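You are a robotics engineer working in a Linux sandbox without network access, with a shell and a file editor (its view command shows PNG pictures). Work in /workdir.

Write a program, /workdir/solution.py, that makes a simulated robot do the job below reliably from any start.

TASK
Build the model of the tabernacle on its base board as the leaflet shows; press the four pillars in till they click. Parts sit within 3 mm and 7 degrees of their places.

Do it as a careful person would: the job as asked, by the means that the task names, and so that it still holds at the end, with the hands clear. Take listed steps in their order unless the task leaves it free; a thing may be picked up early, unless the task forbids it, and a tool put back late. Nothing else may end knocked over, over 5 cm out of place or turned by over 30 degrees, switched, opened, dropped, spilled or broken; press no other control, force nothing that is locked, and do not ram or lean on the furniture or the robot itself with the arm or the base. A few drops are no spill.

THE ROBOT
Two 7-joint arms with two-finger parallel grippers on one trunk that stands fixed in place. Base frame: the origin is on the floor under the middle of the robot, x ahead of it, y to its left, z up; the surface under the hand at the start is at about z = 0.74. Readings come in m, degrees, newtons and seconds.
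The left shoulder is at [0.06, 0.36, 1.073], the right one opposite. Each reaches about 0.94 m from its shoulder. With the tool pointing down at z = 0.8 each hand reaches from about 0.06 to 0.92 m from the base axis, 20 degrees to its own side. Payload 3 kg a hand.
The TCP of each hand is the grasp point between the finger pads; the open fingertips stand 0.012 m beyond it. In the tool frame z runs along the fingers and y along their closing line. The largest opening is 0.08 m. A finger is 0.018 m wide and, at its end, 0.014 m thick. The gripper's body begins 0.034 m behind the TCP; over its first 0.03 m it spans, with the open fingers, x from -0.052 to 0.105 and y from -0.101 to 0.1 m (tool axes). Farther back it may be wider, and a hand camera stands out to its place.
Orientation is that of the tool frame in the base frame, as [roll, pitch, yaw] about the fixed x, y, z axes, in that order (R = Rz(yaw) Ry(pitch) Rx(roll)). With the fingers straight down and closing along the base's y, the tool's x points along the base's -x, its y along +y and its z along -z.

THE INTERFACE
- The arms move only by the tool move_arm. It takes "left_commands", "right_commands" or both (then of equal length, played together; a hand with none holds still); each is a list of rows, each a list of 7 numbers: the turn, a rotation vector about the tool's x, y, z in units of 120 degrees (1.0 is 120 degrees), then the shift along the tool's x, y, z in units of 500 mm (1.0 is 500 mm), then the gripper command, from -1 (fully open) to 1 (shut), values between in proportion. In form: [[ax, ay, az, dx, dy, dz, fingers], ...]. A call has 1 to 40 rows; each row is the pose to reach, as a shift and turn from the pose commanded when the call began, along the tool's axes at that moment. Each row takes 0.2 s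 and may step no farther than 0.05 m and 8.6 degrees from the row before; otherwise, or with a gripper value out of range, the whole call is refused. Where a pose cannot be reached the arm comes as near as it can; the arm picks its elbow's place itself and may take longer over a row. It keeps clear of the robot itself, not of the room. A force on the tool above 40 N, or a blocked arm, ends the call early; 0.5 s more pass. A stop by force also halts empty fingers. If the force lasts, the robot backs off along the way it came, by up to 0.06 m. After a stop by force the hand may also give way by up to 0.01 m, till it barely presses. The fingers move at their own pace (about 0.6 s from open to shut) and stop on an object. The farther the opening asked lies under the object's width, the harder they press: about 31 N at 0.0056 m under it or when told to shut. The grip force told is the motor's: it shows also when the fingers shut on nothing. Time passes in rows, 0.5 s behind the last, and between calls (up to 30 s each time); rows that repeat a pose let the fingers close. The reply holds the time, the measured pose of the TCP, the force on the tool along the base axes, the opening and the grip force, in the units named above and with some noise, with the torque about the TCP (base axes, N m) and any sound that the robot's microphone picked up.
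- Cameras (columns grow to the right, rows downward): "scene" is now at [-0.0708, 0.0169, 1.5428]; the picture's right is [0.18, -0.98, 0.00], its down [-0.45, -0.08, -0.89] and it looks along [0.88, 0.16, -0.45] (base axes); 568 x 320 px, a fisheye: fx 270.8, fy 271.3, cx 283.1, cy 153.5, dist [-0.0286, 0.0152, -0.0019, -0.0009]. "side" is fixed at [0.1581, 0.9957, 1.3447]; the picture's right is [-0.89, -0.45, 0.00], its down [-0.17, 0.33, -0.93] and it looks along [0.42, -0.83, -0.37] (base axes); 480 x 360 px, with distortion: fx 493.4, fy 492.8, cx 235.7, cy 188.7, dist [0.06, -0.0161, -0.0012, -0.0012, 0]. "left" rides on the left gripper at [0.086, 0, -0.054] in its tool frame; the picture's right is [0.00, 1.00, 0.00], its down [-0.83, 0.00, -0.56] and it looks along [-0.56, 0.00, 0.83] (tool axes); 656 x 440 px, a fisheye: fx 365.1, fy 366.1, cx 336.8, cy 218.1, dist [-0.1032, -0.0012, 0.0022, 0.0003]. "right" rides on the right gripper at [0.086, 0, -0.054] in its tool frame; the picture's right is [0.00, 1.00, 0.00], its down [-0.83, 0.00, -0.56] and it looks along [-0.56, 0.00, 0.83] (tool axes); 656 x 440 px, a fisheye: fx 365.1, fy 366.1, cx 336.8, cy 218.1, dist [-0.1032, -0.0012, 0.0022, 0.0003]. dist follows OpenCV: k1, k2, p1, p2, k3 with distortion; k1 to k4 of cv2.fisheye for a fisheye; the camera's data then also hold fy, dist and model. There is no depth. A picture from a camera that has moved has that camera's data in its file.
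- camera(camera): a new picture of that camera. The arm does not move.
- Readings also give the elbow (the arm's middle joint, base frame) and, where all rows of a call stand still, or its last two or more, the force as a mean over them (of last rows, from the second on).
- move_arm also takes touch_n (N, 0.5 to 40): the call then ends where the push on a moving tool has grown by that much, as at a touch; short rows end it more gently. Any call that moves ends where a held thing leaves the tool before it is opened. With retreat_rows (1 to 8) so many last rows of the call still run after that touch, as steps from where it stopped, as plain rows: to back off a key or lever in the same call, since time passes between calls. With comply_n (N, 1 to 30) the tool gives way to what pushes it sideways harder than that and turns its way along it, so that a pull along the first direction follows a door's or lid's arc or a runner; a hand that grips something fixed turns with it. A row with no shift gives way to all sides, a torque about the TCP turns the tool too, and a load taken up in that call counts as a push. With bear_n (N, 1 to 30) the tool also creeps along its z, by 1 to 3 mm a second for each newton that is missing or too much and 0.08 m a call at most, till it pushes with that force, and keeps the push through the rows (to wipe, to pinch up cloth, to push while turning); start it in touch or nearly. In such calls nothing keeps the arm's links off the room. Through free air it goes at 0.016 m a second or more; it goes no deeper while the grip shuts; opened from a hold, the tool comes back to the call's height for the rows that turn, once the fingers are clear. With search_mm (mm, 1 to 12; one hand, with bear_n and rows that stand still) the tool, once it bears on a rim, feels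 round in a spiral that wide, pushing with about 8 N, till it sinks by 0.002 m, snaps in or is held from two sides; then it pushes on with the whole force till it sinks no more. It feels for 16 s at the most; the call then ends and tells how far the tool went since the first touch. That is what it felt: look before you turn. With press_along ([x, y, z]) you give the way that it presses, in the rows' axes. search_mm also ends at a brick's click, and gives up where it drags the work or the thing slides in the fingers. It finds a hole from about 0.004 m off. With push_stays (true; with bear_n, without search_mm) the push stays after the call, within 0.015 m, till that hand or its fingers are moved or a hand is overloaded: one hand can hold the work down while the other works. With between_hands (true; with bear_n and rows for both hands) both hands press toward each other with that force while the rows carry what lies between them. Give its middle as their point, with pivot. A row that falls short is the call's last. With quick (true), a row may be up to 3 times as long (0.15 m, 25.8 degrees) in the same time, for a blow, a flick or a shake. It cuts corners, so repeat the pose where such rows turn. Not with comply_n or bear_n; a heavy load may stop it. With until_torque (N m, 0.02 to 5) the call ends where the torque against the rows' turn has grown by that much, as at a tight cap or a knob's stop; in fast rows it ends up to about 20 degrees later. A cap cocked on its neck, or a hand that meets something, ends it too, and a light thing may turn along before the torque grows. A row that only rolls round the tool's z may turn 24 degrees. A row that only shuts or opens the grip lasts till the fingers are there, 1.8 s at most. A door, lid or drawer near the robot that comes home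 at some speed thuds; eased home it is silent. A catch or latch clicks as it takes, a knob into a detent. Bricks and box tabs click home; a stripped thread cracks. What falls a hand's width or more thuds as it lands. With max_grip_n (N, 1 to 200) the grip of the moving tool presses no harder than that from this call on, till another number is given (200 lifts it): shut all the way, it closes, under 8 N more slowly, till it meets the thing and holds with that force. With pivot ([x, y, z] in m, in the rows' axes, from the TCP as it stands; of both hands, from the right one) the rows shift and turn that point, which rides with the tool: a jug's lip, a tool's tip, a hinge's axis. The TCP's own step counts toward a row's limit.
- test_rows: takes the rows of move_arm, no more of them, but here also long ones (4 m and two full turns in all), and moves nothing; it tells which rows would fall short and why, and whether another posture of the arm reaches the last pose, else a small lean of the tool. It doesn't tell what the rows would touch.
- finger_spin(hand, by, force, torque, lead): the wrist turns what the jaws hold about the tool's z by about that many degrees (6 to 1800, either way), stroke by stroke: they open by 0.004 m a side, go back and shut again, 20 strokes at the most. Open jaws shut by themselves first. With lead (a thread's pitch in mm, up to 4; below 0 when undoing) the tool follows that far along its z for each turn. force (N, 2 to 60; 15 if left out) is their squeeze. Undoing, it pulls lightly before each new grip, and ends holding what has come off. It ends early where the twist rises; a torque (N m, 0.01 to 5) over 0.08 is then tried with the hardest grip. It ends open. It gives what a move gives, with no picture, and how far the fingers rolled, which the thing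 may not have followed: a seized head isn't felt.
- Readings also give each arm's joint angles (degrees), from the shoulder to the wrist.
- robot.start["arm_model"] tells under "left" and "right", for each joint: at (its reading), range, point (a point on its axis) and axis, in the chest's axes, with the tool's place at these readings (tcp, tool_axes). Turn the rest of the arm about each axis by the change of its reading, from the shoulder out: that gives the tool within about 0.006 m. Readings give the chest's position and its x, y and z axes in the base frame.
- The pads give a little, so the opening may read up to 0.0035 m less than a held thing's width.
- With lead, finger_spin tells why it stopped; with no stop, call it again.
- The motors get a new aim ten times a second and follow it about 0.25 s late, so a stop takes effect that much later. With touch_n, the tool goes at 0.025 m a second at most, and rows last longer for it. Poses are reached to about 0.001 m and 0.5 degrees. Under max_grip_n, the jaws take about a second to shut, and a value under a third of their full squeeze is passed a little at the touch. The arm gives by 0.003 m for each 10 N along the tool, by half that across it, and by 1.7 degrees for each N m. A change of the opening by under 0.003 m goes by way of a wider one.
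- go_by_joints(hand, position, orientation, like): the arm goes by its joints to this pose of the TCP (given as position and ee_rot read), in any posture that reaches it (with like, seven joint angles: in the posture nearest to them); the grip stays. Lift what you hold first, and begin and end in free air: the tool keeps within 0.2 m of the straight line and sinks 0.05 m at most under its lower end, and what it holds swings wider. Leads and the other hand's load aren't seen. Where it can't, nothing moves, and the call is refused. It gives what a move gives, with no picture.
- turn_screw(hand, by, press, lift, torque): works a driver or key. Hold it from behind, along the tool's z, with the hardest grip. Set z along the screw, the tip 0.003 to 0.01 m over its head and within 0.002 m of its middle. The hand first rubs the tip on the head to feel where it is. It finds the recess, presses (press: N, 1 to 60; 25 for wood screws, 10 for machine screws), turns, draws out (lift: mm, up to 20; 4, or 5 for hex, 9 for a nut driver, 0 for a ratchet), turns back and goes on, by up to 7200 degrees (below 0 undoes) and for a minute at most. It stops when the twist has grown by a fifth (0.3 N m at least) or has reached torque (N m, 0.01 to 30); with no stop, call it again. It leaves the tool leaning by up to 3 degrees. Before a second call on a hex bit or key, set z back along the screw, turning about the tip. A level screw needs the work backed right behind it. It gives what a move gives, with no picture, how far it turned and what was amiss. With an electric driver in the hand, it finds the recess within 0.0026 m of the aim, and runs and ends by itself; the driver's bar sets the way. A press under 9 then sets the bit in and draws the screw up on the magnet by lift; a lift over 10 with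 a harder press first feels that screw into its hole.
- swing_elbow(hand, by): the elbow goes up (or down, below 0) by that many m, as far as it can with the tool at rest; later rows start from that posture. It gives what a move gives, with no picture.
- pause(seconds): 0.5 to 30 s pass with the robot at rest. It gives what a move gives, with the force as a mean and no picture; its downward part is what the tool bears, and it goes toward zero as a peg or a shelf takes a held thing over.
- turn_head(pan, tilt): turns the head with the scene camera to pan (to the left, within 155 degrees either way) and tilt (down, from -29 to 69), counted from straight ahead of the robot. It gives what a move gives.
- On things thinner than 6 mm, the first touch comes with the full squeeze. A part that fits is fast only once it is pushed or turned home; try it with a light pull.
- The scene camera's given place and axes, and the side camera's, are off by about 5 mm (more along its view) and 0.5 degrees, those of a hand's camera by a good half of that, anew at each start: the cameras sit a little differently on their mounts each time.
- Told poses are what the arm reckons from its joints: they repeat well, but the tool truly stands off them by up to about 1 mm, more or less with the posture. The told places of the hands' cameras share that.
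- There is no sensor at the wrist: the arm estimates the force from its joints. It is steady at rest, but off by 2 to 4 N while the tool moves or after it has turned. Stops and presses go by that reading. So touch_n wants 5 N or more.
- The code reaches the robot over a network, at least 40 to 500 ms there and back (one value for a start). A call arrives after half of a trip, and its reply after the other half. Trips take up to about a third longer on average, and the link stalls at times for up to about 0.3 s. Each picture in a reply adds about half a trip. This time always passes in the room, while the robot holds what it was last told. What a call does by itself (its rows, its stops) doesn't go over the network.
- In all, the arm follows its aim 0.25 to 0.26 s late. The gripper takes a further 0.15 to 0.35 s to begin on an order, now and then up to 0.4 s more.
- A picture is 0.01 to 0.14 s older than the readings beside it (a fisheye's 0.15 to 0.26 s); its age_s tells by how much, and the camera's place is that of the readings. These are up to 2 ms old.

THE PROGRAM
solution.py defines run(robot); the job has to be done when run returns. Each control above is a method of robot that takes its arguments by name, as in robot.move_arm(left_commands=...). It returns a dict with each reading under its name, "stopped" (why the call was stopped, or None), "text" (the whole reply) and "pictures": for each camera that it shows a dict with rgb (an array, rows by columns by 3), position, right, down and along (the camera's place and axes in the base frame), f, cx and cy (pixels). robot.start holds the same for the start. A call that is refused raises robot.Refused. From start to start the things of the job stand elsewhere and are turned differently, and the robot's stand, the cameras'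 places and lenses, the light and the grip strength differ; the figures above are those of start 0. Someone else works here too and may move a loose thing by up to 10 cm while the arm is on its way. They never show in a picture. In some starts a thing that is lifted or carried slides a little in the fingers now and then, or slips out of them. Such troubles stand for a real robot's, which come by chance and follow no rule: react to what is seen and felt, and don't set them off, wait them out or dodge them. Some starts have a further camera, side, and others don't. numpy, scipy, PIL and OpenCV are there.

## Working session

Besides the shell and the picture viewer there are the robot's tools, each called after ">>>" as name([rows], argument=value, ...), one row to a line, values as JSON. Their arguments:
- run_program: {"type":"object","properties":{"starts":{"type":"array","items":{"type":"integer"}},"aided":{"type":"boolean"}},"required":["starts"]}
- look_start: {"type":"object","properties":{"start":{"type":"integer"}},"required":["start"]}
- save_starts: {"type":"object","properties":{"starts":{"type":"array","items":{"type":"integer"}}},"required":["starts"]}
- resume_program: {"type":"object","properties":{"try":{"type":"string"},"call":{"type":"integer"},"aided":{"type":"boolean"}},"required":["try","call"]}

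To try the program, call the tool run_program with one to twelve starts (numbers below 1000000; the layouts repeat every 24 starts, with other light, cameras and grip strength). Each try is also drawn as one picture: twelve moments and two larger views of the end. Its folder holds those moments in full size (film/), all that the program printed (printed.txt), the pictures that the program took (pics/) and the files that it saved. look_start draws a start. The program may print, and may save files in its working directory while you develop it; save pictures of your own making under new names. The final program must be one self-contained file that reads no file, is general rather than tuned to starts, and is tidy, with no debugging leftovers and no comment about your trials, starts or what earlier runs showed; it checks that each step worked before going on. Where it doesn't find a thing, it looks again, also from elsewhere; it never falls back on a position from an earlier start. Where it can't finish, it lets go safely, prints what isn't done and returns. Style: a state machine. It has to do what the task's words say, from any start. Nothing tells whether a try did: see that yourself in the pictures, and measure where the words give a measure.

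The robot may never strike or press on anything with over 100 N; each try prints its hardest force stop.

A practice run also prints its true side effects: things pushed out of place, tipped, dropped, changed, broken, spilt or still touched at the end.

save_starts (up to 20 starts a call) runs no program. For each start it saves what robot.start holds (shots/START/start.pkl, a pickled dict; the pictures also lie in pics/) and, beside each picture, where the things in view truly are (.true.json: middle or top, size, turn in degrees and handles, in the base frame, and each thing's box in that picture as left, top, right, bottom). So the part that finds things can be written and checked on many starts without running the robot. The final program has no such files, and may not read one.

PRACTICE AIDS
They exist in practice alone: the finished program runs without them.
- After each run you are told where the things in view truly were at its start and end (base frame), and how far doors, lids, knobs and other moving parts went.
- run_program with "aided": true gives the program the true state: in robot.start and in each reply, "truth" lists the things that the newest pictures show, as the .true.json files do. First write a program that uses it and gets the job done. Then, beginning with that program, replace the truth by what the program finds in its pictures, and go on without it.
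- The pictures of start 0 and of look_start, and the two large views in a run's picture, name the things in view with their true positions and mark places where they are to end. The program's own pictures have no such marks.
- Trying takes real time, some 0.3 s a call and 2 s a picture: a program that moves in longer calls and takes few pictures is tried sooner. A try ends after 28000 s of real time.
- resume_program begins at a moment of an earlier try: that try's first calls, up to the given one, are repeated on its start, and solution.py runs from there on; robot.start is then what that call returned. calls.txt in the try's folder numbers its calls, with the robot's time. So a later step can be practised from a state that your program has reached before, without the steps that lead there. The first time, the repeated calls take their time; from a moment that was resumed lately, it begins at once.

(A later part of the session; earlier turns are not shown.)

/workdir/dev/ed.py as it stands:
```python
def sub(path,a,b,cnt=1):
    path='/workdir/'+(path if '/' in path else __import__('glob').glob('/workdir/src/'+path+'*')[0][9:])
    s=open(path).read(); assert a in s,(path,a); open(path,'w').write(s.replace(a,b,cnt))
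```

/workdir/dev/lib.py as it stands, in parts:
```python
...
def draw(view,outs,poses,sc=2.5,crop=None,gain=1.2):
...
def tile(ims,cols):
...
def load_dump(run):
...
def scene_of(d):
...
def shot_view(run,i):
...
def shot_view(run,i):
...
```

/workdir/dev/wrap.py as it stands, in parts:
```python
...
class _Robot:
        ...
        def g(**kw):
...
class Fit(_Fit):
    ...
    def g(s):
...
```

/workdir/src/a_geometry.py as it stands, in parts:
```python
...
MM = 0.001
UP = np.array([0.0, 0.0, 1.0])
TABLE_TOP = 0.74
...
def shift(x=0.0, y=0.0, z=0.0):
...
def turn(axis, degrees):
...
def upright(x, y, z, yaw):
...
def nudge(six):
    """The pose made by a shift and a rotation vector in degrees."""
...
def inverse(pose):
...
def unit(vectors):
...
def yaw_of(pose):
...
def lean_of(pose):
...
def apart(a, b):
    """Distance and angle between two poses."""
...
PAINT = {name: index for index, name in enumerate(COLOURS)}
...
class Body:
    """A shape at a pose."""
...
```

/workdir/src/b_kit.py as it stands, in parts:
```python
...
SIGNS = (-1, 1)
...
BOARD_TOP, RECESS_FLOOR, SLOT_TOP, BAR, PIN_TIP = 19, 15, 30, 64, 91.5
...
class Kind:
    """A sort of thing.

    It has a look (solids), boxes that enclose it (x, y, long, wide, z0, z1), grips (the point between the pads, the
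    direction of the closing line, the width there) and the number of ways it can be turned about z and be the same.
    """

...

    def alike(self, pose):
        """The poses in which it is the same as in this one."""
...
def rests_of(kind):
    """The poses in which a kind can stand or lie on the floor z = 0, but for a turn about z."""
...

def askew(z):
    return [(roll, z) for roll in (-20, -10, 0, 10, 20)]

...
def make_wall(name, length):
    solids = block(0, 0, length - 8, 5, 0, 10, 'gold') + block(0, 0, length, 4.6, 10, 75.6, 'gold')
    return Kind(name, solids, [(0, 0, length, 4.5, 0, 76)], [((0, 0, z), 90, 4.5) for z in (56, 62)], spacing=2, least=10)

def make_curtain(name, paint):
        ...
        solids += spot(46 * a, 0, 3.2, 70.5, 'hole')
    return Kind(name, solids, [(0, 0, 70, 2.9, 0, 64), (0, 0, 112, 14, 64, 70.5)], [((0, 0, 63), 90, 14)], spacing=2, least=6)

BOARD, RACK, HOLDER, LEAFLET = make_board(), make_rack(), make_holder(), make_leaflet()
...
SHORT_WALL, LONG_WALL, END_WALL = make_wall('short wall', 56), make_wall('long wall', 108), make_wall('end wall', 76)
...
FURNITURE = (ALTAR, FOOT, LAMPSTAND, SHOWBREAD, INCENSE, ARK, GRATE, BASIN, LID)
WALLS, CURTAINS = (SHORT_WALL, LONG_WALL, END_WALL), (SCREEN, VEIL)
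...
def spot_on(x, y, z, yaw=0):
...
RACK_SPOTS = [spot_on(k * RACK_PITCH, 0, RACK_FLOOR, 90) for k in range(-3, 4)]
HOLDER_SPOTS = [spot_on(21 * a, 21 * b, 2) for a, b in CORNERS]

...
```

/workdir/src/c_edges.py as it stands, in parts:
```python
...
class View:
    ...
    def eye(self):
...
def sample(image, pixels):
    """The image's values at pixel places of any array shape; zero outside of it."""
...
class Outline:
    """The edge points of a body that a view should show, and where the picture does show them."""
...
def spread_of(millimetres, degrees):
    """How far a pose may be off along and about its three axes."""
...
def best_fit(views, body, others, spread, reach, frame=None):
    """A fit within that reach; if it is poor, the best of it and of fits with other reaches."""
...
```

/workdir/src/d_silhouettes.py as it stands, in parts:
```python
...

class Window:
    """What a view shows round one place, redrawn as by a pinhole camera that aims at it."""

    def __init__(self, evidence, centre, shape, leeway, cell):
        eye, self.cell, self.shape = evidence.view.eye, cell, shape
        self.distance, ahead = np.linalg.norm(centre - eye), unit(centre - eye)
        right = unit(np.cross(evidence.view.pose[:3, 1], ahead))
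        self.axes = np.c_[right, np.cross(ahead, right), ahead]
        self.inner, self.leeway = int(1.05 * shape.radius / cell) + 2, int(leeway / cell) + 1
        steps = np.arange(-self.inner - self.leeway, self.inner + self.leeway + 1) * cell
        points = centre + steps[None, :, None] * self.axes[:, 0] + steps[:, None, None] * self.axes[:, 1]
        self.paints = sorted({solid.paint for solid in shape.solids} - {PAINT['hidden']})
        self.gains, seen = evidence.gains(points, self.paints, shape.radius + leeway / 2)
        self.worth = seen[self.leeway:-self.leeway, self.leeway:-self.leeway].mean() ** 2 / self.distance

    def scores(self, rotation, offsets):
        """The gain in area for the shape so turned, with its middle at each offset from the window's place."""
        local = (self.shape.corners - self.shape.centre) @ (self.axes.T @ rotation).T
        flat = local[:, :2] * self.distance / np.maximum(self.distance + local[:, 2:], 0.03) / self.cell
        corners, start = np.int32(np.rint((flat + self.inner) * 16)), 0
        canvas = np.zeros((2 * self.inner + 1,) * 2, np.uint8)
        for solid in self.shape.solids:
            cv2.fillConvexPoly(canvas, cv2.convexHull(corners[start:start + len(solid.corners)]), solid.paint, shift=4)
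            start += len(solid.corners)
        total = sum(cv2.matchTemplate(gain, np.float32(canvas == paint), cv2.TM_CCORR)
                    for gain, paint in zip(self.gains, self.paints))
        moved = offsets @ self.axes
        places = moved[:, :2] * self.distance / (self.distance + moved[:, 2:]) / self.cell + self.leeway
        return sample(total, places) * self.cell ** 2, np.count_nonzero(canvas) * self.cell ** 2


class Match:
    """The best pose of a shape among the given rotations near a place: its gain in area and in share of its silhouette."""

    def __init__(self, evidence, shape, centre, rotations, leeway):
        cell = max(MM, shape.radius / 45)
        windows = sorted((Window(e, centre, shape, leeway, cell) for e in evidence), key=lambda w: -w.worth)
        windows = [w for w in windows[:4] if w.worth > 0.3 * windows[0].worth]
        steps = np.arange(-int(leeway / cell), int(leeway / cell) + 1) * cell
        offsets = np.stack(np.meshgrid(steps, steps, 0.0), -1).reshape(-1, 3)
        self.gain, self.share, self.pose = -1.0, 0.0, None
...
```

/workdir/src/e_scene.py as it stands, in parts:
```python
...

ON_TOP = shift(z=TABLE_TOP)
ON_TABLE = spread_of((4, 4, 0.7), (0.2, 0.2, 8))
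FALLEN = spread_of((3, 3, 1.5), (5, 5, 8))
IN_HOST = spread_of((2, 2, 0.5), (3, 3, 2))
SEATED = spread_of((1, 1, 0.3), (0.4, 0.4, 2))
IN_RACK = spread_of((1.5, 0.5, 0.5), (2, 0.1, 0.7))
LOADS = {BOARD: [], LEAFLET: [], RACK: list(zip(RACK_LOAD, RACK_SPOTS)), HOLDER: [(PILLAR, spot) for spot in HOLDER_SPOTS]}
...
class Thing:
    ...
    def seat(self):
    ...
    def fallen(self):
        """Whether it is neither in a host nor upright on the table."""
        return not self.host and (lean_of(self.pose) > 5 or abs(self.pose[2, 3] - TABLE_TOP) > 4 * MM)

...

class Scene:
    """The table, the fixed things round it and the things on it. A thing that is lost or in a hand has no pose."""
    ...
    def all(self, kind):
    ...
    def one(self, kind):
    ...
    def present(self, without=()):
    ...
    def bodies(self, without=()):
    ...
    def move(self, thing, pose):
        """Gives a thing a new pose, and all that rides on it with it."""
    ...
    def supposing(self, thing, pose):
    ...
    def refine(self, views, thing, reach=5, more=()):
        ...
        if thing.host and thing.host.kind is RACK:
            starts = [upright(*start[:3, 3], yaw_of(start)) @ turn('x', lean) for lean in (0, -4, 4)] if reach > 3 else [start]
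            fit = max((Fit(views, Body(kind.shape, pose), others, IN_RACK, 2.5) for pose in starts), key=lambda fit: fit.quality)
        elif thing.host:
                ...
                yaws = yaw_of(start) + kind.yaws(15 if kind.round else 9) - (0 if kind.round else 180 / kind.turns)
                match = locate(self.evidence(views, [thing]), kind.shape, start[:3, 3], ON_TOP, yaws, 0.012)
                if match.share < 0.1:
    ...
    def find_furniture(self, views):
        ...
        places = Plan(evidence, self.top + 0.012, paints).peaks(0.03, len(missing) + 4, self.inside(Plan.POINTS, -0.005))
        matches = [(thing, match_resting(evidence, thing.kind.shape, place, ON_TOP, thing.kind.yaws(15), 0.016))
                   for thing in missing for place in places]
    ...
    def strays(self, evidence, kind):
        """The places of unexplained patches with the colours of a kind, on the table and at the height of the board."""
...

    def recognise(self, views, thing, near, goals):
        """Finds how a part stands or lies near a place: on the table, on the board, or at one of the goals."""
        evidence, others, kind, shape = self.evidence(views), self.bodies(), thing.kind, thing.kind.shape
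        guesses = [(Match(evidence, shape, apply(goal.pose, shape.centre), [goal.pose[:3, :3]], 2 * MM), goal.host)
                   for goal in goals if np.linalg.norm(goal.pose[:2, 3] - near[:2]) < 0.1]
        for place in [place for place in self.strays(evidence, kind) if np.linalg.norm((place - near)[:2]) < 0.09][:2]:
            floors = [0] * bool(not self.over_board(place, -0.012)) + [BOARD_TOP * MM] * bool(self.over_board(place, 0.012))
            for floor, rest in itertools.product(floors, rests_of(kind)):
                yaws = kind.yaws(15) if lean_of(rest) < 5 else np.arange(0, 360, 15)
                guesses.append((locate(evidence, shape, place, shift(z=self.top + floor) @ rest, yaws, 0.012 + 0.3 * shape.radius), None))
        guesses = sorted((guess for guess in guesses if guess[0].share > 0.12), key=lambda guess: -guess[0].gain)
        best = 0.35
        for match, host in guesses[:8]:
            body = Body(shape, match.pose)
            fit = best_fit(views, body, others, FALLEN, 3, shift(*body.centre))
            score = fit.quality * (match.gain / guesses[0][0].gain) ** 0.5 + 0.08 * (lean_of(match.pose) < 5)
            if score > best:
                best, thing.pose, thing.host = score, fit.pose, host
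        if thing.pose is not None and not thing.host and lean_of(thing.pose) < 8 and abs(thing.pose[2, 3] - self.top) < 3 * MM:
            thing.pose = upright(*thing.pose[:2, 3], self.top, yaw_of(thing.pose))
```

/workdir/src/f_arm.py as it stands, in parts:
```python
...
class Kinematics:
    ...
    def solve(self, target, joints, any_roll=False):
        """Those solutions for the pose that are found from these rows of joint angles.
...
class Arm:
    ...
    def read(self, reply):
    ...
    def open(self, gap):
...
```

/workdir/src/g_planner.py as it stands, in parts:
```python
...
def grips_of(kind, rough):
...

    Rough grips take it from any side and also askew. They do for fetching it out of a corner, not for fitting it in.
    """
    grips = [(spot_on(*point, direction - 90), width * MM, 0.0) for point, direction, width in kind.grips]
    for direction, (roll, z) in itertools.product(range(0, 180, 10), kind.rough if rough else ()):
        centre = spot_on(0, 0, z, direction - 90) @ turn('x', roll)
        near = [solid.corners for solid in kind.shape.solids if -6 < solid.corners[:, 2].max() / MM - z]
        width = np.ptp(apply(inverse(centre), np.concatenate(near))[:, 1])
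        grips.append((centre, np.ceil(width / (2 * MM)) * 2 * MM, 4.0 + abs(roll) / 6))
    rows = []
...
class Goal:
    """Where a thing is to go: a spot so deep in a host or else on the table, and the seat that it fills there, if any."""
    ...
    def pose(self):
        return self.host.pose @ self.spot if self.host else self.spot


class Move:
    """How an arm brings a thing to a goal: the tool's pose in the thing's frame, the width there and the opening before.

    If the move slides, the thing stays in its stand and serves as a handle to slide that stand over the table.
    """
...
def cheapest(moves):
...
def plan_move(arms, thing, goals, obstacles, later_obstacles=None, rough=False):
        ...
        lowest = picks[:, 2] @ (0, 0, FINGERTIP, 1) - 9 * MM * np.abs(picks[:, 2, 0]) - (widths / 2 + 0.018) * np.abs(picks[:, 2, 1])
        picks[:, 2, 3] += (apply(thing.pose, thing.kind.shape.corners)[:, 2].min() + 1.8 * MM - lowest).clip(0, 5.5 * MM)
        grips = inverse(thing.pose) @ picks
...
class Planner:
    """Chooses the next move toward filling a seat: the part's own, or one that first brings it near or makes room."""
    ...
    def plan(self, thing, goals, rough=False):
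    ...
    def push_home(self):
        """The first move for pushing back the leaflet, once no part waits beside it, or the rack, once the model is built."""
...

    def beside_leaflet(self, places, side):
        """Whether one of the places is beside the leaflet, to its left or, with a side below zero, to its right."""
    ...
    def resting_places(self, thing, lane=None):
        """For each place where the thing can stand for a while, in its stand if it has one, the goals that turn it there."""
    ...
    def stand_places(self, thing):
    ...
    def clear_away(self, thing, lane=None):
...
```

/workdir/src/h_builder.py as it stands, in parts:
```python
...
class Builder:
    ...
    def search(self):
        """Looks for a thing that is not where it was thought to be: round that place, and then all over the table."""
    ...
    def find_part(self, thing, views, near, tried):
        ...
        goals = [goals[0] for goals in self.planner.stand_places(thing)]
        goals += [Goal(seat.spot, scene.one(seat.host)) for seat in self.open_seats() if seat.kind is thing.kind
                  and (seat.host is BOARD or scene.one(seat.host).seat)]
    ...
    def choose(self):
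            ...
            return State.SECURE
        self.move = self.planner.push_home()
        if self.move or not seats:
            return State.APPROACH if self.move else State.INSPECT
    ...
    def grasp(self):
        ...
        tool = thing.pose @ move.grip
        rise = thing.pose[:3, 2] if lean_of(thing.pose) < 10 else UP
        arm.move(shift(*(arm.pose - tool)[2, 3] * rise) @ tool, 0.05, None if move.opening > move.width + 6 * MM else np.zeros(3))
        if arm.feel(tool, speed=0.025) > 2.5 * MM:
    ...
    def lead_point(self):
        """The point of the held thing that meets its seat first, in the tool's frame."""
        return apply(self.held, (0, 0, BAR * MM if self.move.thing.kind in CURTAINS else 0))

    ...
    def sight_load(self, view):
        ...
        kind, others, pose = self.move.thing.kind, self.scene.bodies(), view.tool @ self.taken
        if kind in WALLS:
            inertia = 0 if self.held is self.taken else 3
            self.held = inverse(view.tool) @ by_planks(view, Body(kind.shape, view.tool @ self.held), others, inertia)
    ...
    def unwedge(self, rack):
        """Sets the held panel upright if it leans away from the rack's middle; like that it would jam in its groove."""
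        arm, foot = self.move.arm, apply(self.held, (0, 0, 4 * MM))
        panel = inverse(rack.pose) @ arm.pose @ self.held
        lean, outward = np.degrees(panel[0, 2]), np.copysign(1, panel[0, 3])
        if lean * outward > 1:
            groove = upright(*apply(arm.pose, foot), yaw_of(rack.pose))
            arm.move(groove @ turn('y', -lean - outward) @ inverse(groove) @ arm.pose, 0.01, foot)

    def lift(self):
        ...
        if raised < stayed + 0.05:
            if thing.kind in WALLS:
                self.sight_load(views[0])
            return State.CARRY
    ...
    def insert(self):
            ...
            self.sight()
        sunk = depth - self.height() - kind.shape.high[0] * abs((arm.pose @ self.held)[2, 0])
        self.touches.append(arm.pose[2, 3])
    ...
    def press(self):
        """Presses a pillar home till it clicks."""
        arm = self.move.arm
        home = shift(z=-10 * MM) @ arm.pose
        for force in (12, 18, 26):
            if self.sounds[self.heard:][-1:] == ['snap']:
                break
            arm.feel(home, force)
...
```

View /workdir/v/m.png

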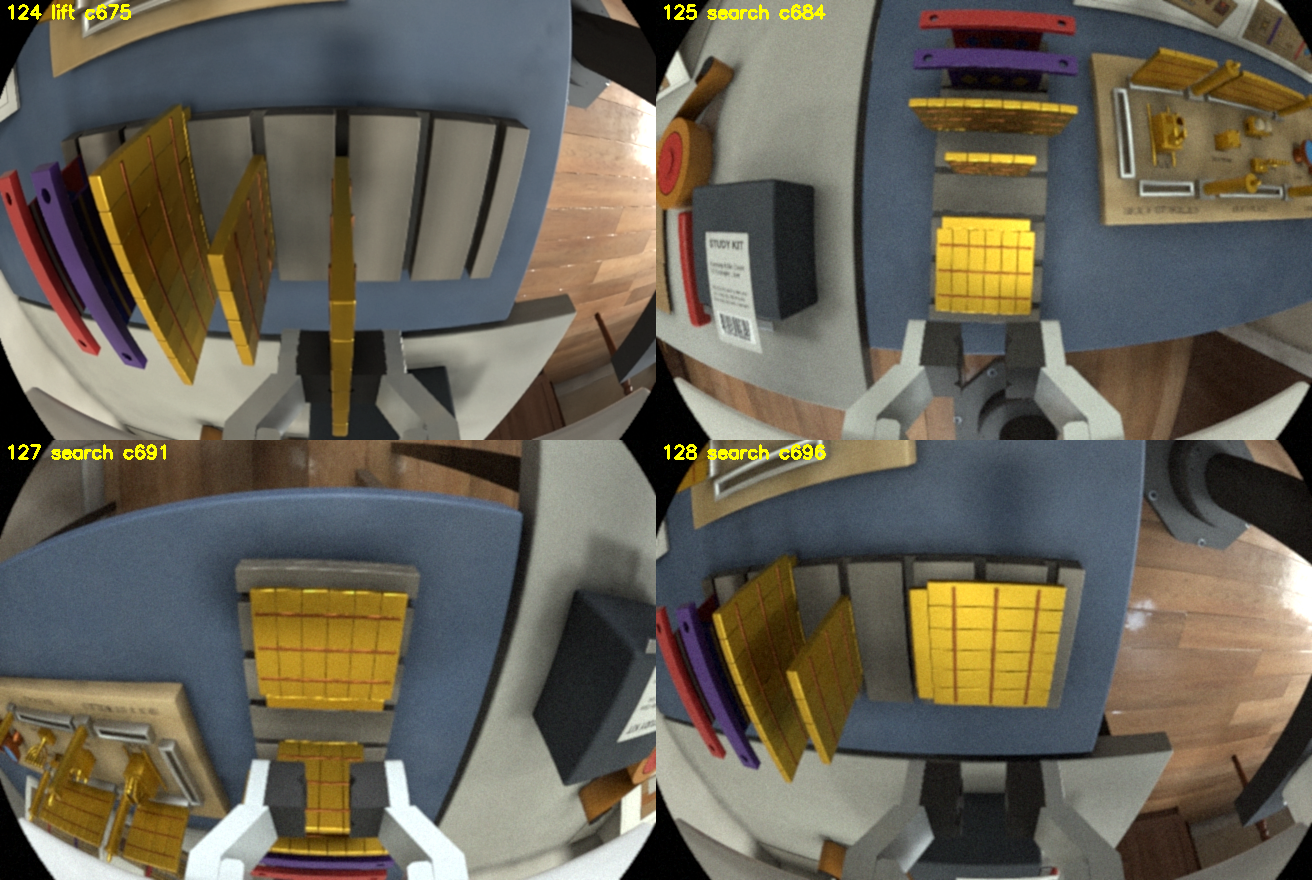

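```bash
cd /workdir && sed -n 1,80p src/a_geometry.py; grep -n "class Boxes" -A75 src/a_geometry.py; grep -n "^class Shape" -A32 src/a_geometry.py
```

```text
"""Builds the tabernacle model on its base board with two arms and their hand cameras.

Lengths are in m and angles in degrees, but the kit is described in mm. A pose is a 4 x 4 matrix.
"""
import contextlib
import enum
import functools
import itertools
import re

import cv2
import numpy as np
from scipy.spatial import ConvexHull
from scipy.spatial.transform import Rotation

MM = 0.001
UP = np.array([0.0, 0.0, 1.0])
TABLE_TOP = 0.74


# ---------------------------------------------------------------- poses

def shift(x=0.0, y=0.0, z=0.0):
    pose = np.eye(4)
    pose[:3, 3] = x, y, z
    return pose


def turn(axis, degrees):
    c, s = np.cos(np.radians(degrees)), np.sin(np.radians(degrees))
    i, j = {'x': (1, 2), 'y': (2, 0), 'z': (0, 1)}[axis]
    pose = np.eye(4)
    pose[i, i], pose[i, j], pose[j, i], pose[j, j] = c, -s, s, c
    return pose


def upright(x, y, z, yaw):
    return shift(x, y, z) @ turn('z', yaw)


def nudge(six):
    """The pose made by a shift and a rotation vector in degrees."""
    pose = shift(*six[:3])
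    pose[:3, :3] = cv2.Rodrigues(np.radians(np.asarray(six[3:], float)))[0]
    return pose


def six_of(pose):
    return np.r_[pose[:3, 3], Rotation.from_matrix(pose[:3, :3]).as_rotvec(degrees=True)]


def inverse(pose):
    back = np.eye(4)
    back[:3, :3] = pose[:3, :3].T
    back[:3, 3] = -pose[:3, :3].T @ pose[:3, 3]
    return back


def apply(pose, points):
    return np.asarray(points, float) @ pose[:3, :3].T + pose[:3, 3]


def unit(vectors):
    return vectors / (np.linalg.norm(vectors, axis=-1, keepdims=True) + 1e-12)


def yaw_of(pose):
    return np.degrees(np.arctan2(pose[1, 0] - pose[0, 1], pose[0, 0] + pose[1, 1]))


def lean_of(pose):
    return np.degrees(np.arccos(np.clip(pose[2, 2], -1, 1)))


def apart(a, b):
    """Distance and angle between two poses."""
    six = six_of(inverse(a) @ b)
    return np.linalg.norm(six[:3]), np.linalg.norm(six[3:])


234:class Boxes:
235-    """Boxes as the poses of their middles and their half sizes."""
236-
237-    def __init__(self, frames, halves):
238-        self.frames, self.halves = frames, halves
239-
240-    @staticmethod
241-    def of(rows):
242-        """From rows of (x, y, long, wide, z0, z1) in mm."""
243-        rows = np.array(rows, float).reshape(-1, 6) * MM
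244-        frames = np.array([shift(x, y, (z0 + z1) / 2) for x, y, _, _, z0, z1 in rows]).reshape(-1, 4, 4)
245-        return Boxes(frames, np.c_[rows[:, 2:4], rows[:, 5] - rows[:, 4]] / 2)
246-
247-    def __add__(self, other):
248-        return Boxes(np.r_[self.frames, other.frames], np.r_[self.halves, other.halves])
249-
250-    def at(self, pose):
251-        return Boxes(pose @ self.frames, self.halves)
252-
253-    def columns(self):
254-        """Upright boxes that enclose these and all that lies under them."""
255-        frames, halves = [], []
256-        for frame, half in zip(self.frames, self.halves):
257-            longest = np.argmax(np.linalg.norm(frame[:2, :3], axis=0) * half)
258-            level = turn('z', np.degrees(np.arctan2(frame[1, longest], frame[0, longest])))
259-            frames.append(shift(*frame[:3, 3] - 0.1 * UP) @ level)
260-            halves.append(np.abs(level[:3, :3].T @ frame[:3, :3]) @ half + 0.1 * UP)
261-        return Boxes(np.array(frames), np.array(halves))
262-
263-    def clearance(self, poses, other, enough=0.03):
264-        """For each of the poses given to these boxes, at least how far they stay from the other boxes."""
265-        frames = (np.reshape(poses, (-1, 1, 4, 4)) @ self.frames).reshape(-1, 4, 4)
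266-        halves = np.tile(self.halves, (len(frames) // len(self.halves), 1))
267-        spans = [np.einsum('nij,nj->ni', np.abs(f[:, :3, :3]), h) for f, h in ((frames, halves), (other.frames, other.halves))]
268-        gaps = np.abs(frames[:, None, :3, 3] - other.frames[:, :3, 3]) - spans[0][:, None] - spans[1]
269-        i, j = np.nonzero((gaps < enough).all(2))
270-        back = frames[i, :3, :3].transpose(0, 2, 1)
271-        turned = back @ other.frames[j, :3, :3]
272-        offset = back @ (other.frames[j, :3, 3:] - frames[i, :3, 3:])
273-        theirs = turned.transpose(0, 2, 1)
274-        ours = np.broadcast_to(np.eye(3), theirs.shape)
275-        axes = np.concatenate([ours, theirs, unit(np.cross(ours[:, :, None], theirs[:, None])).reshape(-1, 9, 3)], 1)
276-        spaces = np.abs(axes @ offset) - np.abs(axes) @ halves[i, :, None] - np.abs(axes @ turned) @ other.halves[j, :, None]
277-        least = np.full(len(frames) // len(self.halves), enough)
278-        np.minimum.at(least, i // len(self.halves), spaces.max((1, 2)))
279-        return least
280-
281-    def distance(self, points):
282-        """From each point to the nearest box."""
283-        local = np.einsum('...mi,mij->...mj', points[..., None, :] - self.frames[:, :3, 3], self.frames[:, :3, :3])
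284-        return np.linalg.norm(np.maximum(np.abs(local) - self.halves, 0), axis=-1).min(-1)
166:class Shape:
167-    """A rigid body made of solids, with at least so many sample points along each of their edges."""
168-
169-    def __init__(self, solids, spacing=1.5 * MM, least=1):
170-        self.solids = solids
171-        self.centres = np.array([solid.centre for solid in solids])
172-        self.radii = np.array([solid.radius for solid in solids])
173-        self.corners = np.concatenate([solid.corners for solid in solids])
174-        self.low, self.high = self.corners.min(0), self.corners.max(0)
175-        self.centre = (self.low + self.high) / 2
176-        self.radius = np.linalg.norm(self.corners - self.centre, axis=1).max()
177-        rows = []
178-        for solid in solids:
179-            for number, (a, b, left, right, facet) in enumerate(solid.edges()):
180-                length = np.linalg.norm(b - a)
181-                if length < 0.3 * MM or (number % 3 == 0 and self.is_flat(solid)):
182-                    continue
183-                count = max(1 if solid.rounded else least, round(length / spacing))
184-                for part in (np.arange(count) + 0.5) / count:
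185-                    rows.append(np.r_[a + part * (b - a), (b - a) / length, left, right, facet, min(1.0, length / spacing)])
186-        rows = np.array(rows)
187-        self.points, self.tangents, self.left, self.right = (rows[:, k:k + 3] for k in (0, 3, 6, 9))
188-        self.facet, self.share = rows[:, 12] > 0, rows[:, 13]
189-
190-    @staticmethod
191-    def is_flat(solid):
192-        return np.linalg.norm(solid.upper[0] - solid.lower[0]) < 0.1 * MM
193-
194-
195-class Body:
196-    """A shape at a pose."""
197-
198-    def __init__(self, shape, pose):
```

```bash
cd /workdir && cp -r src /tmp/src_034 && cat > /tmp/e.py <<'EOF'
import sys; sys.path.insert(0,'dev')
from ed import sub
# ---- silhouettes
s=open('src/d_silhouettes.py').read()
a=s.index('class Window:')
s=s[:a]+'''class Window:
    """What a view shows round one place, redrawn as by a pinhole camera that aims at it."""

    def __init__(self, evidence, centre, shape, offsets, cell):
        eye, leeway, self.cell, self.shape = evidence.view.eye, offsets[:, 0].max() + 0.7 * offsets[:, 2].max(), cell, shape
        self.distance, ahead = np.linalg.norm(centre - eye), unit(centre - eye)
        right = unit(np.cross(evidence.view.pose[:3, 1], ahead))
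        self.axes = np.c_[right, np.cross(ahead, right), ahead]
        self.inner, outer = int(1.05 * shape.radius / cell) + 2, int(leeway / cell) + 1
        steps = np.arange(-self.inner - outer, self.inner + outer + 1) * cell
        points = centre + steps[None, :, None] * self.axes[:, 0] + steps[:, None, None] * self.axes[:, 1]
        self.paints = sorted({solid.paint for solid in shape.solids} - {PAINT['hidden']})
        self.gains, seen = evidence.gains(points, self.paints, shape.radius + leeway / 2)
        self.worth = seen[outer:-outer, outer:-outer].mean() ** 2 / self.distance
        moved = offsets @ self.axes
        self.places = np.float32(moved[:, :2] * self.distance / (self.distance + moved[:, 2:]) / cell + outer)

    def scores(self, rotation):
        """The gain in area for the shape so turned, with its middle at each offset from the place; and its whole area."""
        local = (self.shape.corners - self.shape.centre) @ (self.axes.T @ rotation).T
        flat = local[:, :2] * self.distance / np.maximum(self.distance + local[:, 2:], 0.03) / self.cell
        corners, start = np.int32(np.rint((flat + self.inner) * 16)), 0
        canvas = np.zeros((2 * self.inner + 1,) * 2, np.uint8)
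        for solid in self.shape.solids:
            cv2.fillConvexPoly(canvas, cv2.convexHull(corners[start:start + len(solid.corners)]), solid.paint, shift=4)
            start += len(solid.corners)
        total = sum(cv2.matchTemplate(gain, np.float32(canvas == paint), cv2.TM_CCORR)
                    for gain, paint in zip(self.gains, self.paints))
        return sample(total, self.places) * self.cell ** 2, np.count_nonzero(canvas) * self.cell ** 2


Match = collections.namedtuple('Match', 'gain share pose')


def match_turns(evidence, shape, centre, turns, leeway, rise=0.0):
    """The best match near a place for a shape in each of the turns, the best first.

    A match tells the area of the views that it explains better, and what share of its silhouette that is.
    """
    cell = max(MM, shape.radius / 45)
    steps, heights = (np.arange(-int(most / step), int(most / step) + 1) * step for most, step in ((leeway, cell), (rise, 2 * cell)))
    offsets = np.stack(np.meshgrid(steps, steps, heights), -1).reshape(-1, 3)
    windows = sorted((Window(item, centre, shape, offsets, cell) for item in evidence), key=lambda window: -window.worth)
    windows, matches = [window for window in windows[:4] if window.worth > 0.3 * windows[0].worth], []
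    for turned in turns if windows else ():
        gains, areas = (np.mean(values, 0) for values in zip(*(window.scores(turned[:3, :3]) for window in windows)))
        pose = shift(*centre + offsets[gains.argmax()] - apply(turned, shape.centre)) @ turned
        matches.append(Match(gains.max(), gains.max() / areas, pose))
    return sorted(matches, key=lambda match: -match.gain) or [Match(-1.0, 0.0, shift(*centre))]


def match_upright(evidence, shape, place, yaws, leeway):
    """The best match near a place for a shape that stands on the table."""
    centre = np.r_[place[:2], TABLE_TOP + shape.centre[2]]
    return match_turns(evidence, shape, centre, [turn('z', yaw) for yaw in yaws], leeway)[0]


def locate(evidence, shape, place, yaws, leeway):
    """As match_upright, and then once more with finer turns round the best."""
    coarse = match_upright(evidence, shape, place, yaws, leeway)
    if len(yaws) == 1:
        return coarse
    finer = yaw_of(coarse.pose) + np.linspace(-0.8, 0.8, 9) * (yaws[1] - yaws[0])
    return match_upright(evidence, shape, apply(coarse.pose, shape.centre), finer, leeway / 2)


def match_fallen(evidence, kind, place):
    """Likely matches for a kind that has come down near a place: on any of its sides, or leaning any way."""
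    def near(match, turns, part):
        return match_turns(evidence, shape, apply(match.pose, shape.centre), turns, part * shape.radius, part * shape.radius)

    def unlike(matches, count):
        chosen = []
        for match in matches[:300]:
            if len(chosen) < count and all(apart(match.pose, same)[1] > 30 for other in chosen for same in kind.alike(other.pose)):
                chosen.append(match)
        return chosen

    shape, yaws = kind.shape, [turn('z', yaw) for yaw in range(0, 360, 15)]
    resting = [[yaw @ rest for yaw in yaws] for rest in rests_of(kind)]
    leaning = [yaw @ turn('y', tilt) @ turn('z', spin) for yaw in yaws for tilt in range(10, 180, 16)
               for spin in kind.yaws(15 / np.sin(np.radians(tilt)))]
    first = match_turns(evidence, shape, np.r_[place[:2], TABLE_TOP + 0.03], sum(resting, []), 0.012 + 0.3 * shape.radius, 0.03)[0]
    matches = [near(match, [turn('z', yaw) @ match.pose for yaw in range(-10, 11, 2)], 0.15)[0]
               for turns in resting for match in unlike(near(first, turns, 0.3), 4)]
    for match in unlike(near(first, leaning, 0.35), 6):
        for step in (7, 4, 2):
            match = near(match, [nudge((0, 0, 0, *by)) @ match.pose for by in itertools.product((-step, 0, step), repeat=3)], 0.15)[0]
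        matches.append(match)
    return matches
'''
open('src/d_silhouettes.py','w').write(s)
sub('a','import contextlib\n','import collections\nimport contextlib\n')
sub('e','ON_TOP = shift(z=TABLE_TOP)\n','')
s=open('src/e_scene.py').read().replace(', ON_TOP','').replace('match_resting','match_upright')
a=s.index('    def recognise(')
s=s[:a]+'''    def recognise(self, views, thing, near, goals):
        """Finds how a part stands, lies or leans near a place, and whether it is in the host of one of the goals."""
        evidence, others, kind, shape = self.evidence(views), self.bodies(), thing.kind, thing.kind.shape
        matches = [match_turns(evidence, shape, apply(goal.pose, shape.centre), [goal.pose], 2 * MM)[0]
                   for goal in goals if np.linalg.norm(goal.pose[:2, 3] - near[:2]) < 0.1]
        for place in [place for place in self.strays(evidence, kind) if np.linalg.norm((place - near)[:2]) < 0.09][:2]:
            matches += match_fallen(evidence, kind, place)
        matches = sorted((match for match in matches if match.share > 0.12), key=lambda match: -match.gain)
        best = 0.35
        for match in [match for match in matches[:16] if match.gain > 0.6 * matches[0].gain]:
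            body = Body(shape, match.pose)
            fit = best_fit(views, body, others, TUMBLED, 3, shift(*body.centre))
            score = fit.quality * (match.gain / matches[0].gain) ** 0.5 + 0.08 * (lean_of(fit.pose) < 5)
            if score > best:
                best, thing.pose = score, fit.pose
        if thing.pose is not None:
            thing.host = next((goal.host for goal in goals if goal.holds(thing.pose)), None)
            if not thing.host and lean_of(thing.pose) < 8 and abs(thing.pose[2, 3] - self.top) < 3 * MM:
                thing.pose = upright(*thing.pose[:2, 3], self.top, yaw_of(thing.pose))
'''
open('src/e_scene.py','w').write(s)
sub('e','IN_HOST =','TUMBLED = spread_of(3, 8)\nIN_HOST =')
sub('e','''        """Whether it is neither in a host nor upright on the table."""
        return not self.host and (lean_of(self.pose) > 5 or abs(self.pose[2, 3] - TABLE_TOP) > 4 * MM)''',
'''        """Whether it is upright neither in a host nor on the table."""
        lean = lean_of(self.pose)
        return lean > 20 if self.host else lean > 5 or abs(self.pose[2, 3] - TABLE_TOP) > 4 * MM''')
sub('e','''            starts = [upright(*start[:3, 3], yaw_of(start)) @ turn('x', lean) for lean in (0, -4, 4)] if reach > 3 else [start]
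            fit = max((Fit(views, Body(kind.shape, pose), others, IN_RACK, 2.5) for pose in starts), key=lambda fit: fit.quality)''',
'''            groove, lean = groove_of(thing.host, start)
            starts = [about(groove, 'x', by - lean) @ start for by in ((0, -4, 4) if reach > 3 else (lean,))]
            fit = max((Fit(views, Body(kind.shape, pose), others, IN_RACK, 2.5, groove) for pose in starts), key=lambda fit: fit.quality)''')
sub('e','''class Scene:''','''def groove_of(rack, pose):
    """The groove of the rack in which a panel stands, and the panel's turn about it from plumb."""
    groove = min((rack.pose @ spot for spot in RACK_SPOTS), key=lambda groove: apart(groove, pose)[0])
    _, across, up = groove[:3, :3].T @ pose[:3, 1]
    return groove, np.degrees(np.arctan(up / across))


class Scene:''')
sub('a','''def apply(pose, points):''','''def about(frame, axis, degrees):
    """The change of pose that a turn about an axis of the frame makes."""
    return frame @ turn(axis, degrees) @ inverse(frame)


def apply(pose, points):''')
# ---- kit
sub('b','''def askew(z):
    return [(roll, z) for roll in (-20, -10, 0, 10, 20)]''','''def askew(z, rolls=(-20, -10, 0, 10, 20)):
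    return [((0, 0, z), direction, roll) for direction in range(0, 180, 10) for roll in rolls]''')
s=open('src/b_kit.py').read()
for z in ('40','21','26','10.5'): 
    assert '[(0, %s)]'%z in s; s=s.replace('[(0, %s)]'%z,'askew(%s, [0])'%z)
open('src/b_kit.py','w').write(s)
sub('b','''    return Kind(name, solids, [(0, 0, length, 4.5, 0, 76)], [((0, 0, z), 90, 4.5) for z in (56, 62)], spacing=2, least=10)''',
'''    grips, corner = [((0, 0, z), 90, 4.5) for z in (56, 62)], length / 2 - 10
    edges = [((0, 0, z), 0, 0) for z in (40, 52, 64)] if length < 80 else [((x, 0, 37.8), 90, 90) for x in (-38, -20, 0, 20, 38)]
    rough = edges + [((side * corner, 0, z), 90, 0) for side in SIGNS for z in (45, 62)]
    return Kind(name, solids, [(0, 0, length, 4.5, 0, 76)], grips, rough, spacing=2, least=10)''')
sub('b','''    return Kind(name, solids, [(0, 0, 70, 2.9, 0, 64), (0, 0, 112, 14, 64, 70.5)], [((0, 0, 63), 90, 14)], spacing=2, least=6)''',
'''    boxes = [(0, 0, 70, 2.9, 0, 64), (0, 0, 112, 14, 64, 70.5)]
    return Kind(name, solids, boxes, [((0, 0, 63), 90, 14)], [((0, 0, 43), 0, 0)], spacing=2, least=6)''')
sub('b','''    direction of the closing line, the width there) and the number of ways it can be turned about z and be the same.
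''','''    direction of the closing line, the width there), rough grips (the same, with the closing line's slope for the
    width) and the number of ways it can be turned about z and be the same.
''')
# ---- planner
sub('g','''    for direction, (roll, z) in itertools.product(range(0, 180, 10), kind.rough if rough else ()):
        centre = spot_on(0, 0, z, direction - 90) @ turn('x', roll)
        near = [solid.corners for solid in kind.shape.solids if -6 < solid.corners[:, 2].max() / MM - z]
        width = np.ptp(apply(inverse(centre), np.concatenate(near))[:, 1])
        grips.append((centre, np.ceil(width / (2 * MM)) * 2 * MM, 4.0 + abs(roll) / 6))''',
'''    for point, direction, slope in kind.rough if rough else ():
        centre = spot_on(*point, direction - 90) @ turn('x', slope)
        near = [solid.corners for solid in kind.shape.solids
                if slope == 90 or solid.corners[:, 2].min() - 20 * MM < centre[2, 3] < solid.corners[:, 2].max() + 6 * MM]
        width = np.ptp(apply(inverse(centre), np.concatenate(near))[:, 1])
        grips.append((centre, np.ceil(width / (2 * MM) - 0.01) * 2 * MM, 4.0 + abs(slope) % 90 / 6))''')
sub('g','''    Rough grips take it from any side and also askew. They do for fetching it out of a corner, not for fitting it in.''',
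'''    Rough grips do for fetching it out of a corner or setting it upright, not for fitting it in.''')
sub('g','''        return self.host.pose @ self.spot if self.host else self.spot
''','''        return self.host.pose @ self.spot if self.host else self.spot

    def holds(self, pose):
        """Whether a thing at this pose stands in the host at this goal; in the rack, anywhere along the groove."""
        along, across, up = np.abs(apply(inverse(self.pose), pose[:3, 3]))
        return lean_of(pose) < 12 and up < 0.6 * self.depth and max(across, along * (0.1 if self.host.kind is RACK else 1)) < 4 * MM
''')
sub('g','''        picks[:, 2, 3] += (apply(thing.pose, thing.kind.shape.corners)[:, 2].min() + 1.8 * MM - lowest).clip(0, 5.5 * MM)''',
'''        floor = apply(thing.pose, thing.kind.shape.corners)[:, 2].min()
        picks[:, 2, 3] += (floor + 1.2 * MM - lowest).clip(0, 5.5 * MM + 9 * MM * np.abs(picks[:, 2, 0]))''')
sub('g','''    def beside_leaflet(self''','''    def pick_up(self):
        """The first move for setting a fallen part upright again."""
        fallen = [thing for thing in self.scene.present() if thing.kind not in LOADS and thing.fallen]
        return next(filter(None, (self.clear_away(thing) or self.turn_over(thing) for thing in fallen)), None)

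    def turn_over(self, thing):
        """A move that puts a fallen part on another of its sides, from where it can be set upright."""
        moves = []
        for goals in self.resting_places(thing)[:None if thing.kind in WALLS else 1]:
            for rest in ON_END if thing.kind is LONG_WALL else rests_of(thing.kind)[1:] if thing.kind in FURNITURE else ():
                first = self.plan(thing, [Goal(goal.spot @ rest, goal.host, goal.depth) for goal in goals], True)
                if first:
                    with self.scene.supposing(thing, first.goal.pose):
                        second = self.clear_away(thing)
                    if second:
                        first.cost = 0.3 * first.cost + second.cost
                        moves.append(first)
        return cheapest(moves)

    def beside_leaflet(self''')
sub('b','''HOLDER_SPOTS =''','''ON_END = [spot_on(-37.8 * side, 0, 54) @ turn('y', 90 * side) for side in SIGNS]
HOLDER_SPOTS =''')
# ---- builder
sub('h','''        self.move = self.planner.push_home()
''','''        self.move = self.planner.pick_up() or self.planner.push_home()
''')
sub('h','''        goals += [Goal(seat.spot, scene.one(seat.host)) for seat''','''        goals += [Goal(seat.spot, scene.one(seat.host), seat.depth) for seat''')
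sub('h','''        rise = thing.pose[:3, 2] if lean_of(thing.pose) < 10 else UP
''','''        rise = UP if thing.kind in FURNITURE else unit(UP - tool[2, 1] * tool[:3, 1])
''')
sub('h','''        return apply(self.held, (0, 0, BAR * MM if self.move.thing.kind in CURTAINS else 0))''',
'''        kind, goal = self.move.thing.kind, self.move.goal
        heights = apply(goal.pose, kind.shape.corners)[:, 2]
        foot = kind.shape.corners[heights < heights.min() + 2 * MM].mean(0)
        return apply(self.held, BAR * MM * UP if goal.seat and kind in CURTAINS else foot)''')
sub('h','''        if kind in WALLS:
            inertia''','''        if kind in WALLS and abs(self.held[1, 1]) > 0.9:
            inertia''')
sub('h','''        arm, foot = self.move.arm, apply(self.held, (0, 0, 4 * MM))
        panel = inverse(rack.pose) @ arm.pose @ self.held
        lean, outward = np.degrees(panel[0, 2]), np.copysign(1, panel[0, 3])
        if lean * outward > 1:
            groove = upright(*apply(arm.pose, foot), yaw_of(rack.pose))
            arm.move(groove @ turn('y', -lean - outward) @ inverse(groove) @ arm.pose, 0.01, foot)''',
'''        arm = self.move.arm
        groove, lean = groove_of(rack, arm.pose @ self.held)
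        foot, outward = groove @ shift(z=4 * MM), np.copysign(1, (inverse(rack.pose) @ groove)[0, 3] + MM)
        if lean * outward > 1:
            arm.move(about(foot, 'x', -lean - outward) @ arm.pose, 0.01, apply(inverse(arm.pose), foot[:3, 3]))''')
sub('h','''            if thing.kind in WALLS:
                self.sight_load(views[0])''','''            if thing.kind in WALLS and lean_of(pose) < 20:
                self.sight_load(views[0])''')
sub('h','''        sunk = depth - self.height() - kind.shape.high[0] * abs((arm.pose @ self.held)[2, 0])''',
'''        sunk = depth - apply(arm.pose @ self.held - move.goal.pose, kind.shape.corners)[:, 2].max()''')
EOF
python3 /tmp/e.py && export OMP_NUM_THREADS=1 OPENBLAS_NUM_THREADS=1 && cat > dev/t47.py <<'EOF'
# re-run recognise on the look_round views of searches in a run: t47.py run "[(first,last shot)]"
import sys; sys.path.insert(0,'dev')
from lib import *
import lib
np.set_printoptions(precision=1)
def redo(run,idx,near=None):
    D=load_dump(run); V=[shot_view(run,i) for i in idx]; sc=scene_of(D['shots'][idx[-1]]['state'])
    thing=[t for t in sc.things if t.pose is None][0]
    if near is None:
        A=np.zeros((3,3)); b=np.zeros(3)
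        for v in V: d=v.pose[:3,2]; M=np.eye(3)-np.outer(d,d); A+=M; b+=M@v.eye
        near=np.linalg.solve(A,b)
    goals=[g[0] for g in Planner(sc,[]).stand_places(thing)]
    t=time.time(); sc.recognise(V,thing,near,goals)
    print(run,idx,thing.kind.name,'%.0fs'%(time.time()-t),None if thing.pose is None else (thing.body.centre*1e3,'lean %.1f'%lean_of(thing.pose),thing.host and thing.host.kind.name),flush=True)
    ims=[]
    for v in V:
        outs=[] if thing.pose is None else [Outline(v,thing.body,sc.bodies([thing])+[v.hand]).search(thing.pose,2)]
        ims.append(draw(v,outs,[thing.pose],1,(110,20,550,400)))
    return ims,sc,thing
if __name__=='__main__':
    ims=[]
    for run,idx in eval(sys.argv[1]): ims+=redo(run,list(idx))[0]
    cv2.imwrite('v/m.png',tile(ims,3))
EOF
python3 dev/t47.py "[('034_start135',(127,128,129))]"
```

```text
034_start135 [127, 128, 129] end wall 23s (array([609.3, 109.2, 756.5]), 'lean 90.0', None)
```

```bash
cd /workdir && export OMP_NUM_THREADS=1 OPENBLAS_NUM_THREADS=1 && python3 - <<'EOF'
import sys; sys.path.insert(0,'dev')
from ed import sub
sub('h',"(inverse(rack.pose) @ groove)[0, 3] + MM)","(inverse(rack.pose) @ groove)[0, 3] + lean * MM)")
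EOF
cat dev/dry.py | head -50; ls shots | head -3
```

```text
import sys; sys.path.insert(0,'dev')
from lib import *
KINDS={k.name:k for k in (BOARD,RACK,HOLDER,LEAFLET,PILLAR)+FURNITURE+WALLS+CURTAINS}
class FakeRobot:
    def __init__(s,n): s.start=pickle.load(open('shots/%d/start.pkl'%n,'rb'))
def load_scene(n):
    d=pickle.load(open('dev/scene%d.pkl'%n,'rb')); sc=Scene(); sc.low,sc.high=d['low'],d['high']; sc.room=Boxes(*d['room']); sc.unknown=Boxes.of([])
    for k,p,h in d['things']: sc.things.append(Thing(KINDS[k],p,sc.one(KINDS[h]) if h else None))
    r=FakeRobot(n); return sc,[Arm(r,'right',[]),Arm(r,'left',[])]
def slant(T): return np.degrees(np.arccos(-T[2,2].clip(-1,1)))
def short(k): return {FOOT:'foot',BASIN:'basin',LID:'lid',ALTAR:'altar',GRATE:'grate',BOARD:'BOARD',RACK:'RACK',HOLDER:'HOLDER',LEAFLET:'LEAF'}.get(k,k.name[:4].strip())
def enact(sc,m):
    t=m.thing
    if m.slides:
        d=(m.goal.pose-t.pose)[:3,3]; sc.move(t.root,shift(*d)@t.root.pose); return '[%s %.0f,%.0f]'%(short(t.root.kind),d[0]*1e3,d[1]*1e3)
    s='%s%.0f/%.0f'%(m.arm.side[0],slant(t.pose@m.grip),m.cost)
    t.pose,t.host,t.place=m.goal.pose,m.goal.host,m.goal if m.goal.seat else None
    if not t.seat: t.detours+=1; return '(%s %s)'%(short(t.kind),s)
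    return s
def builder_of(sc,n=0):
    b=Builder(FakeRobot(n)); b.scene=sc; b.planner=Planner(sc,b.arms)
    for t in sc.things: t.home=t.pose if t.home is None else t.home
    return b
def play(b,most=60):
    out=''
    for k in range(most):
        if b.choose() is not State.APPROACH: break
        m=b.move; out+=' '+enact(b.scene,m)
        if m.slides:
            b.preparations={s:k for s,k in b.preparations.items() if k is not m.thing.root.kind or s>min([x.step for x in b.open_seats()],default=9)}
        elif m.goal.seat and m.thing.kind is PILLAR: b.sounds.append('snap')
    for k in PUSHED:
        r=b.scene.one(k)
        if apart(r.pose,r.home)[0]>0.03: out+=' NO:restore'+k.name
    return out+(' NO:'+str([short(s.kind) for s in b.open_seats()][:3]) if b.open_seats() else '')
if __name__=='__main__':
  for n in eval(sys.argv[1]):
    t0=time.time(); print('%2d'%n,play(builder_of(load_scene(n)[0],n)),'%.0fs'%(time.time()-t0),flush=True)
0
1
10
```

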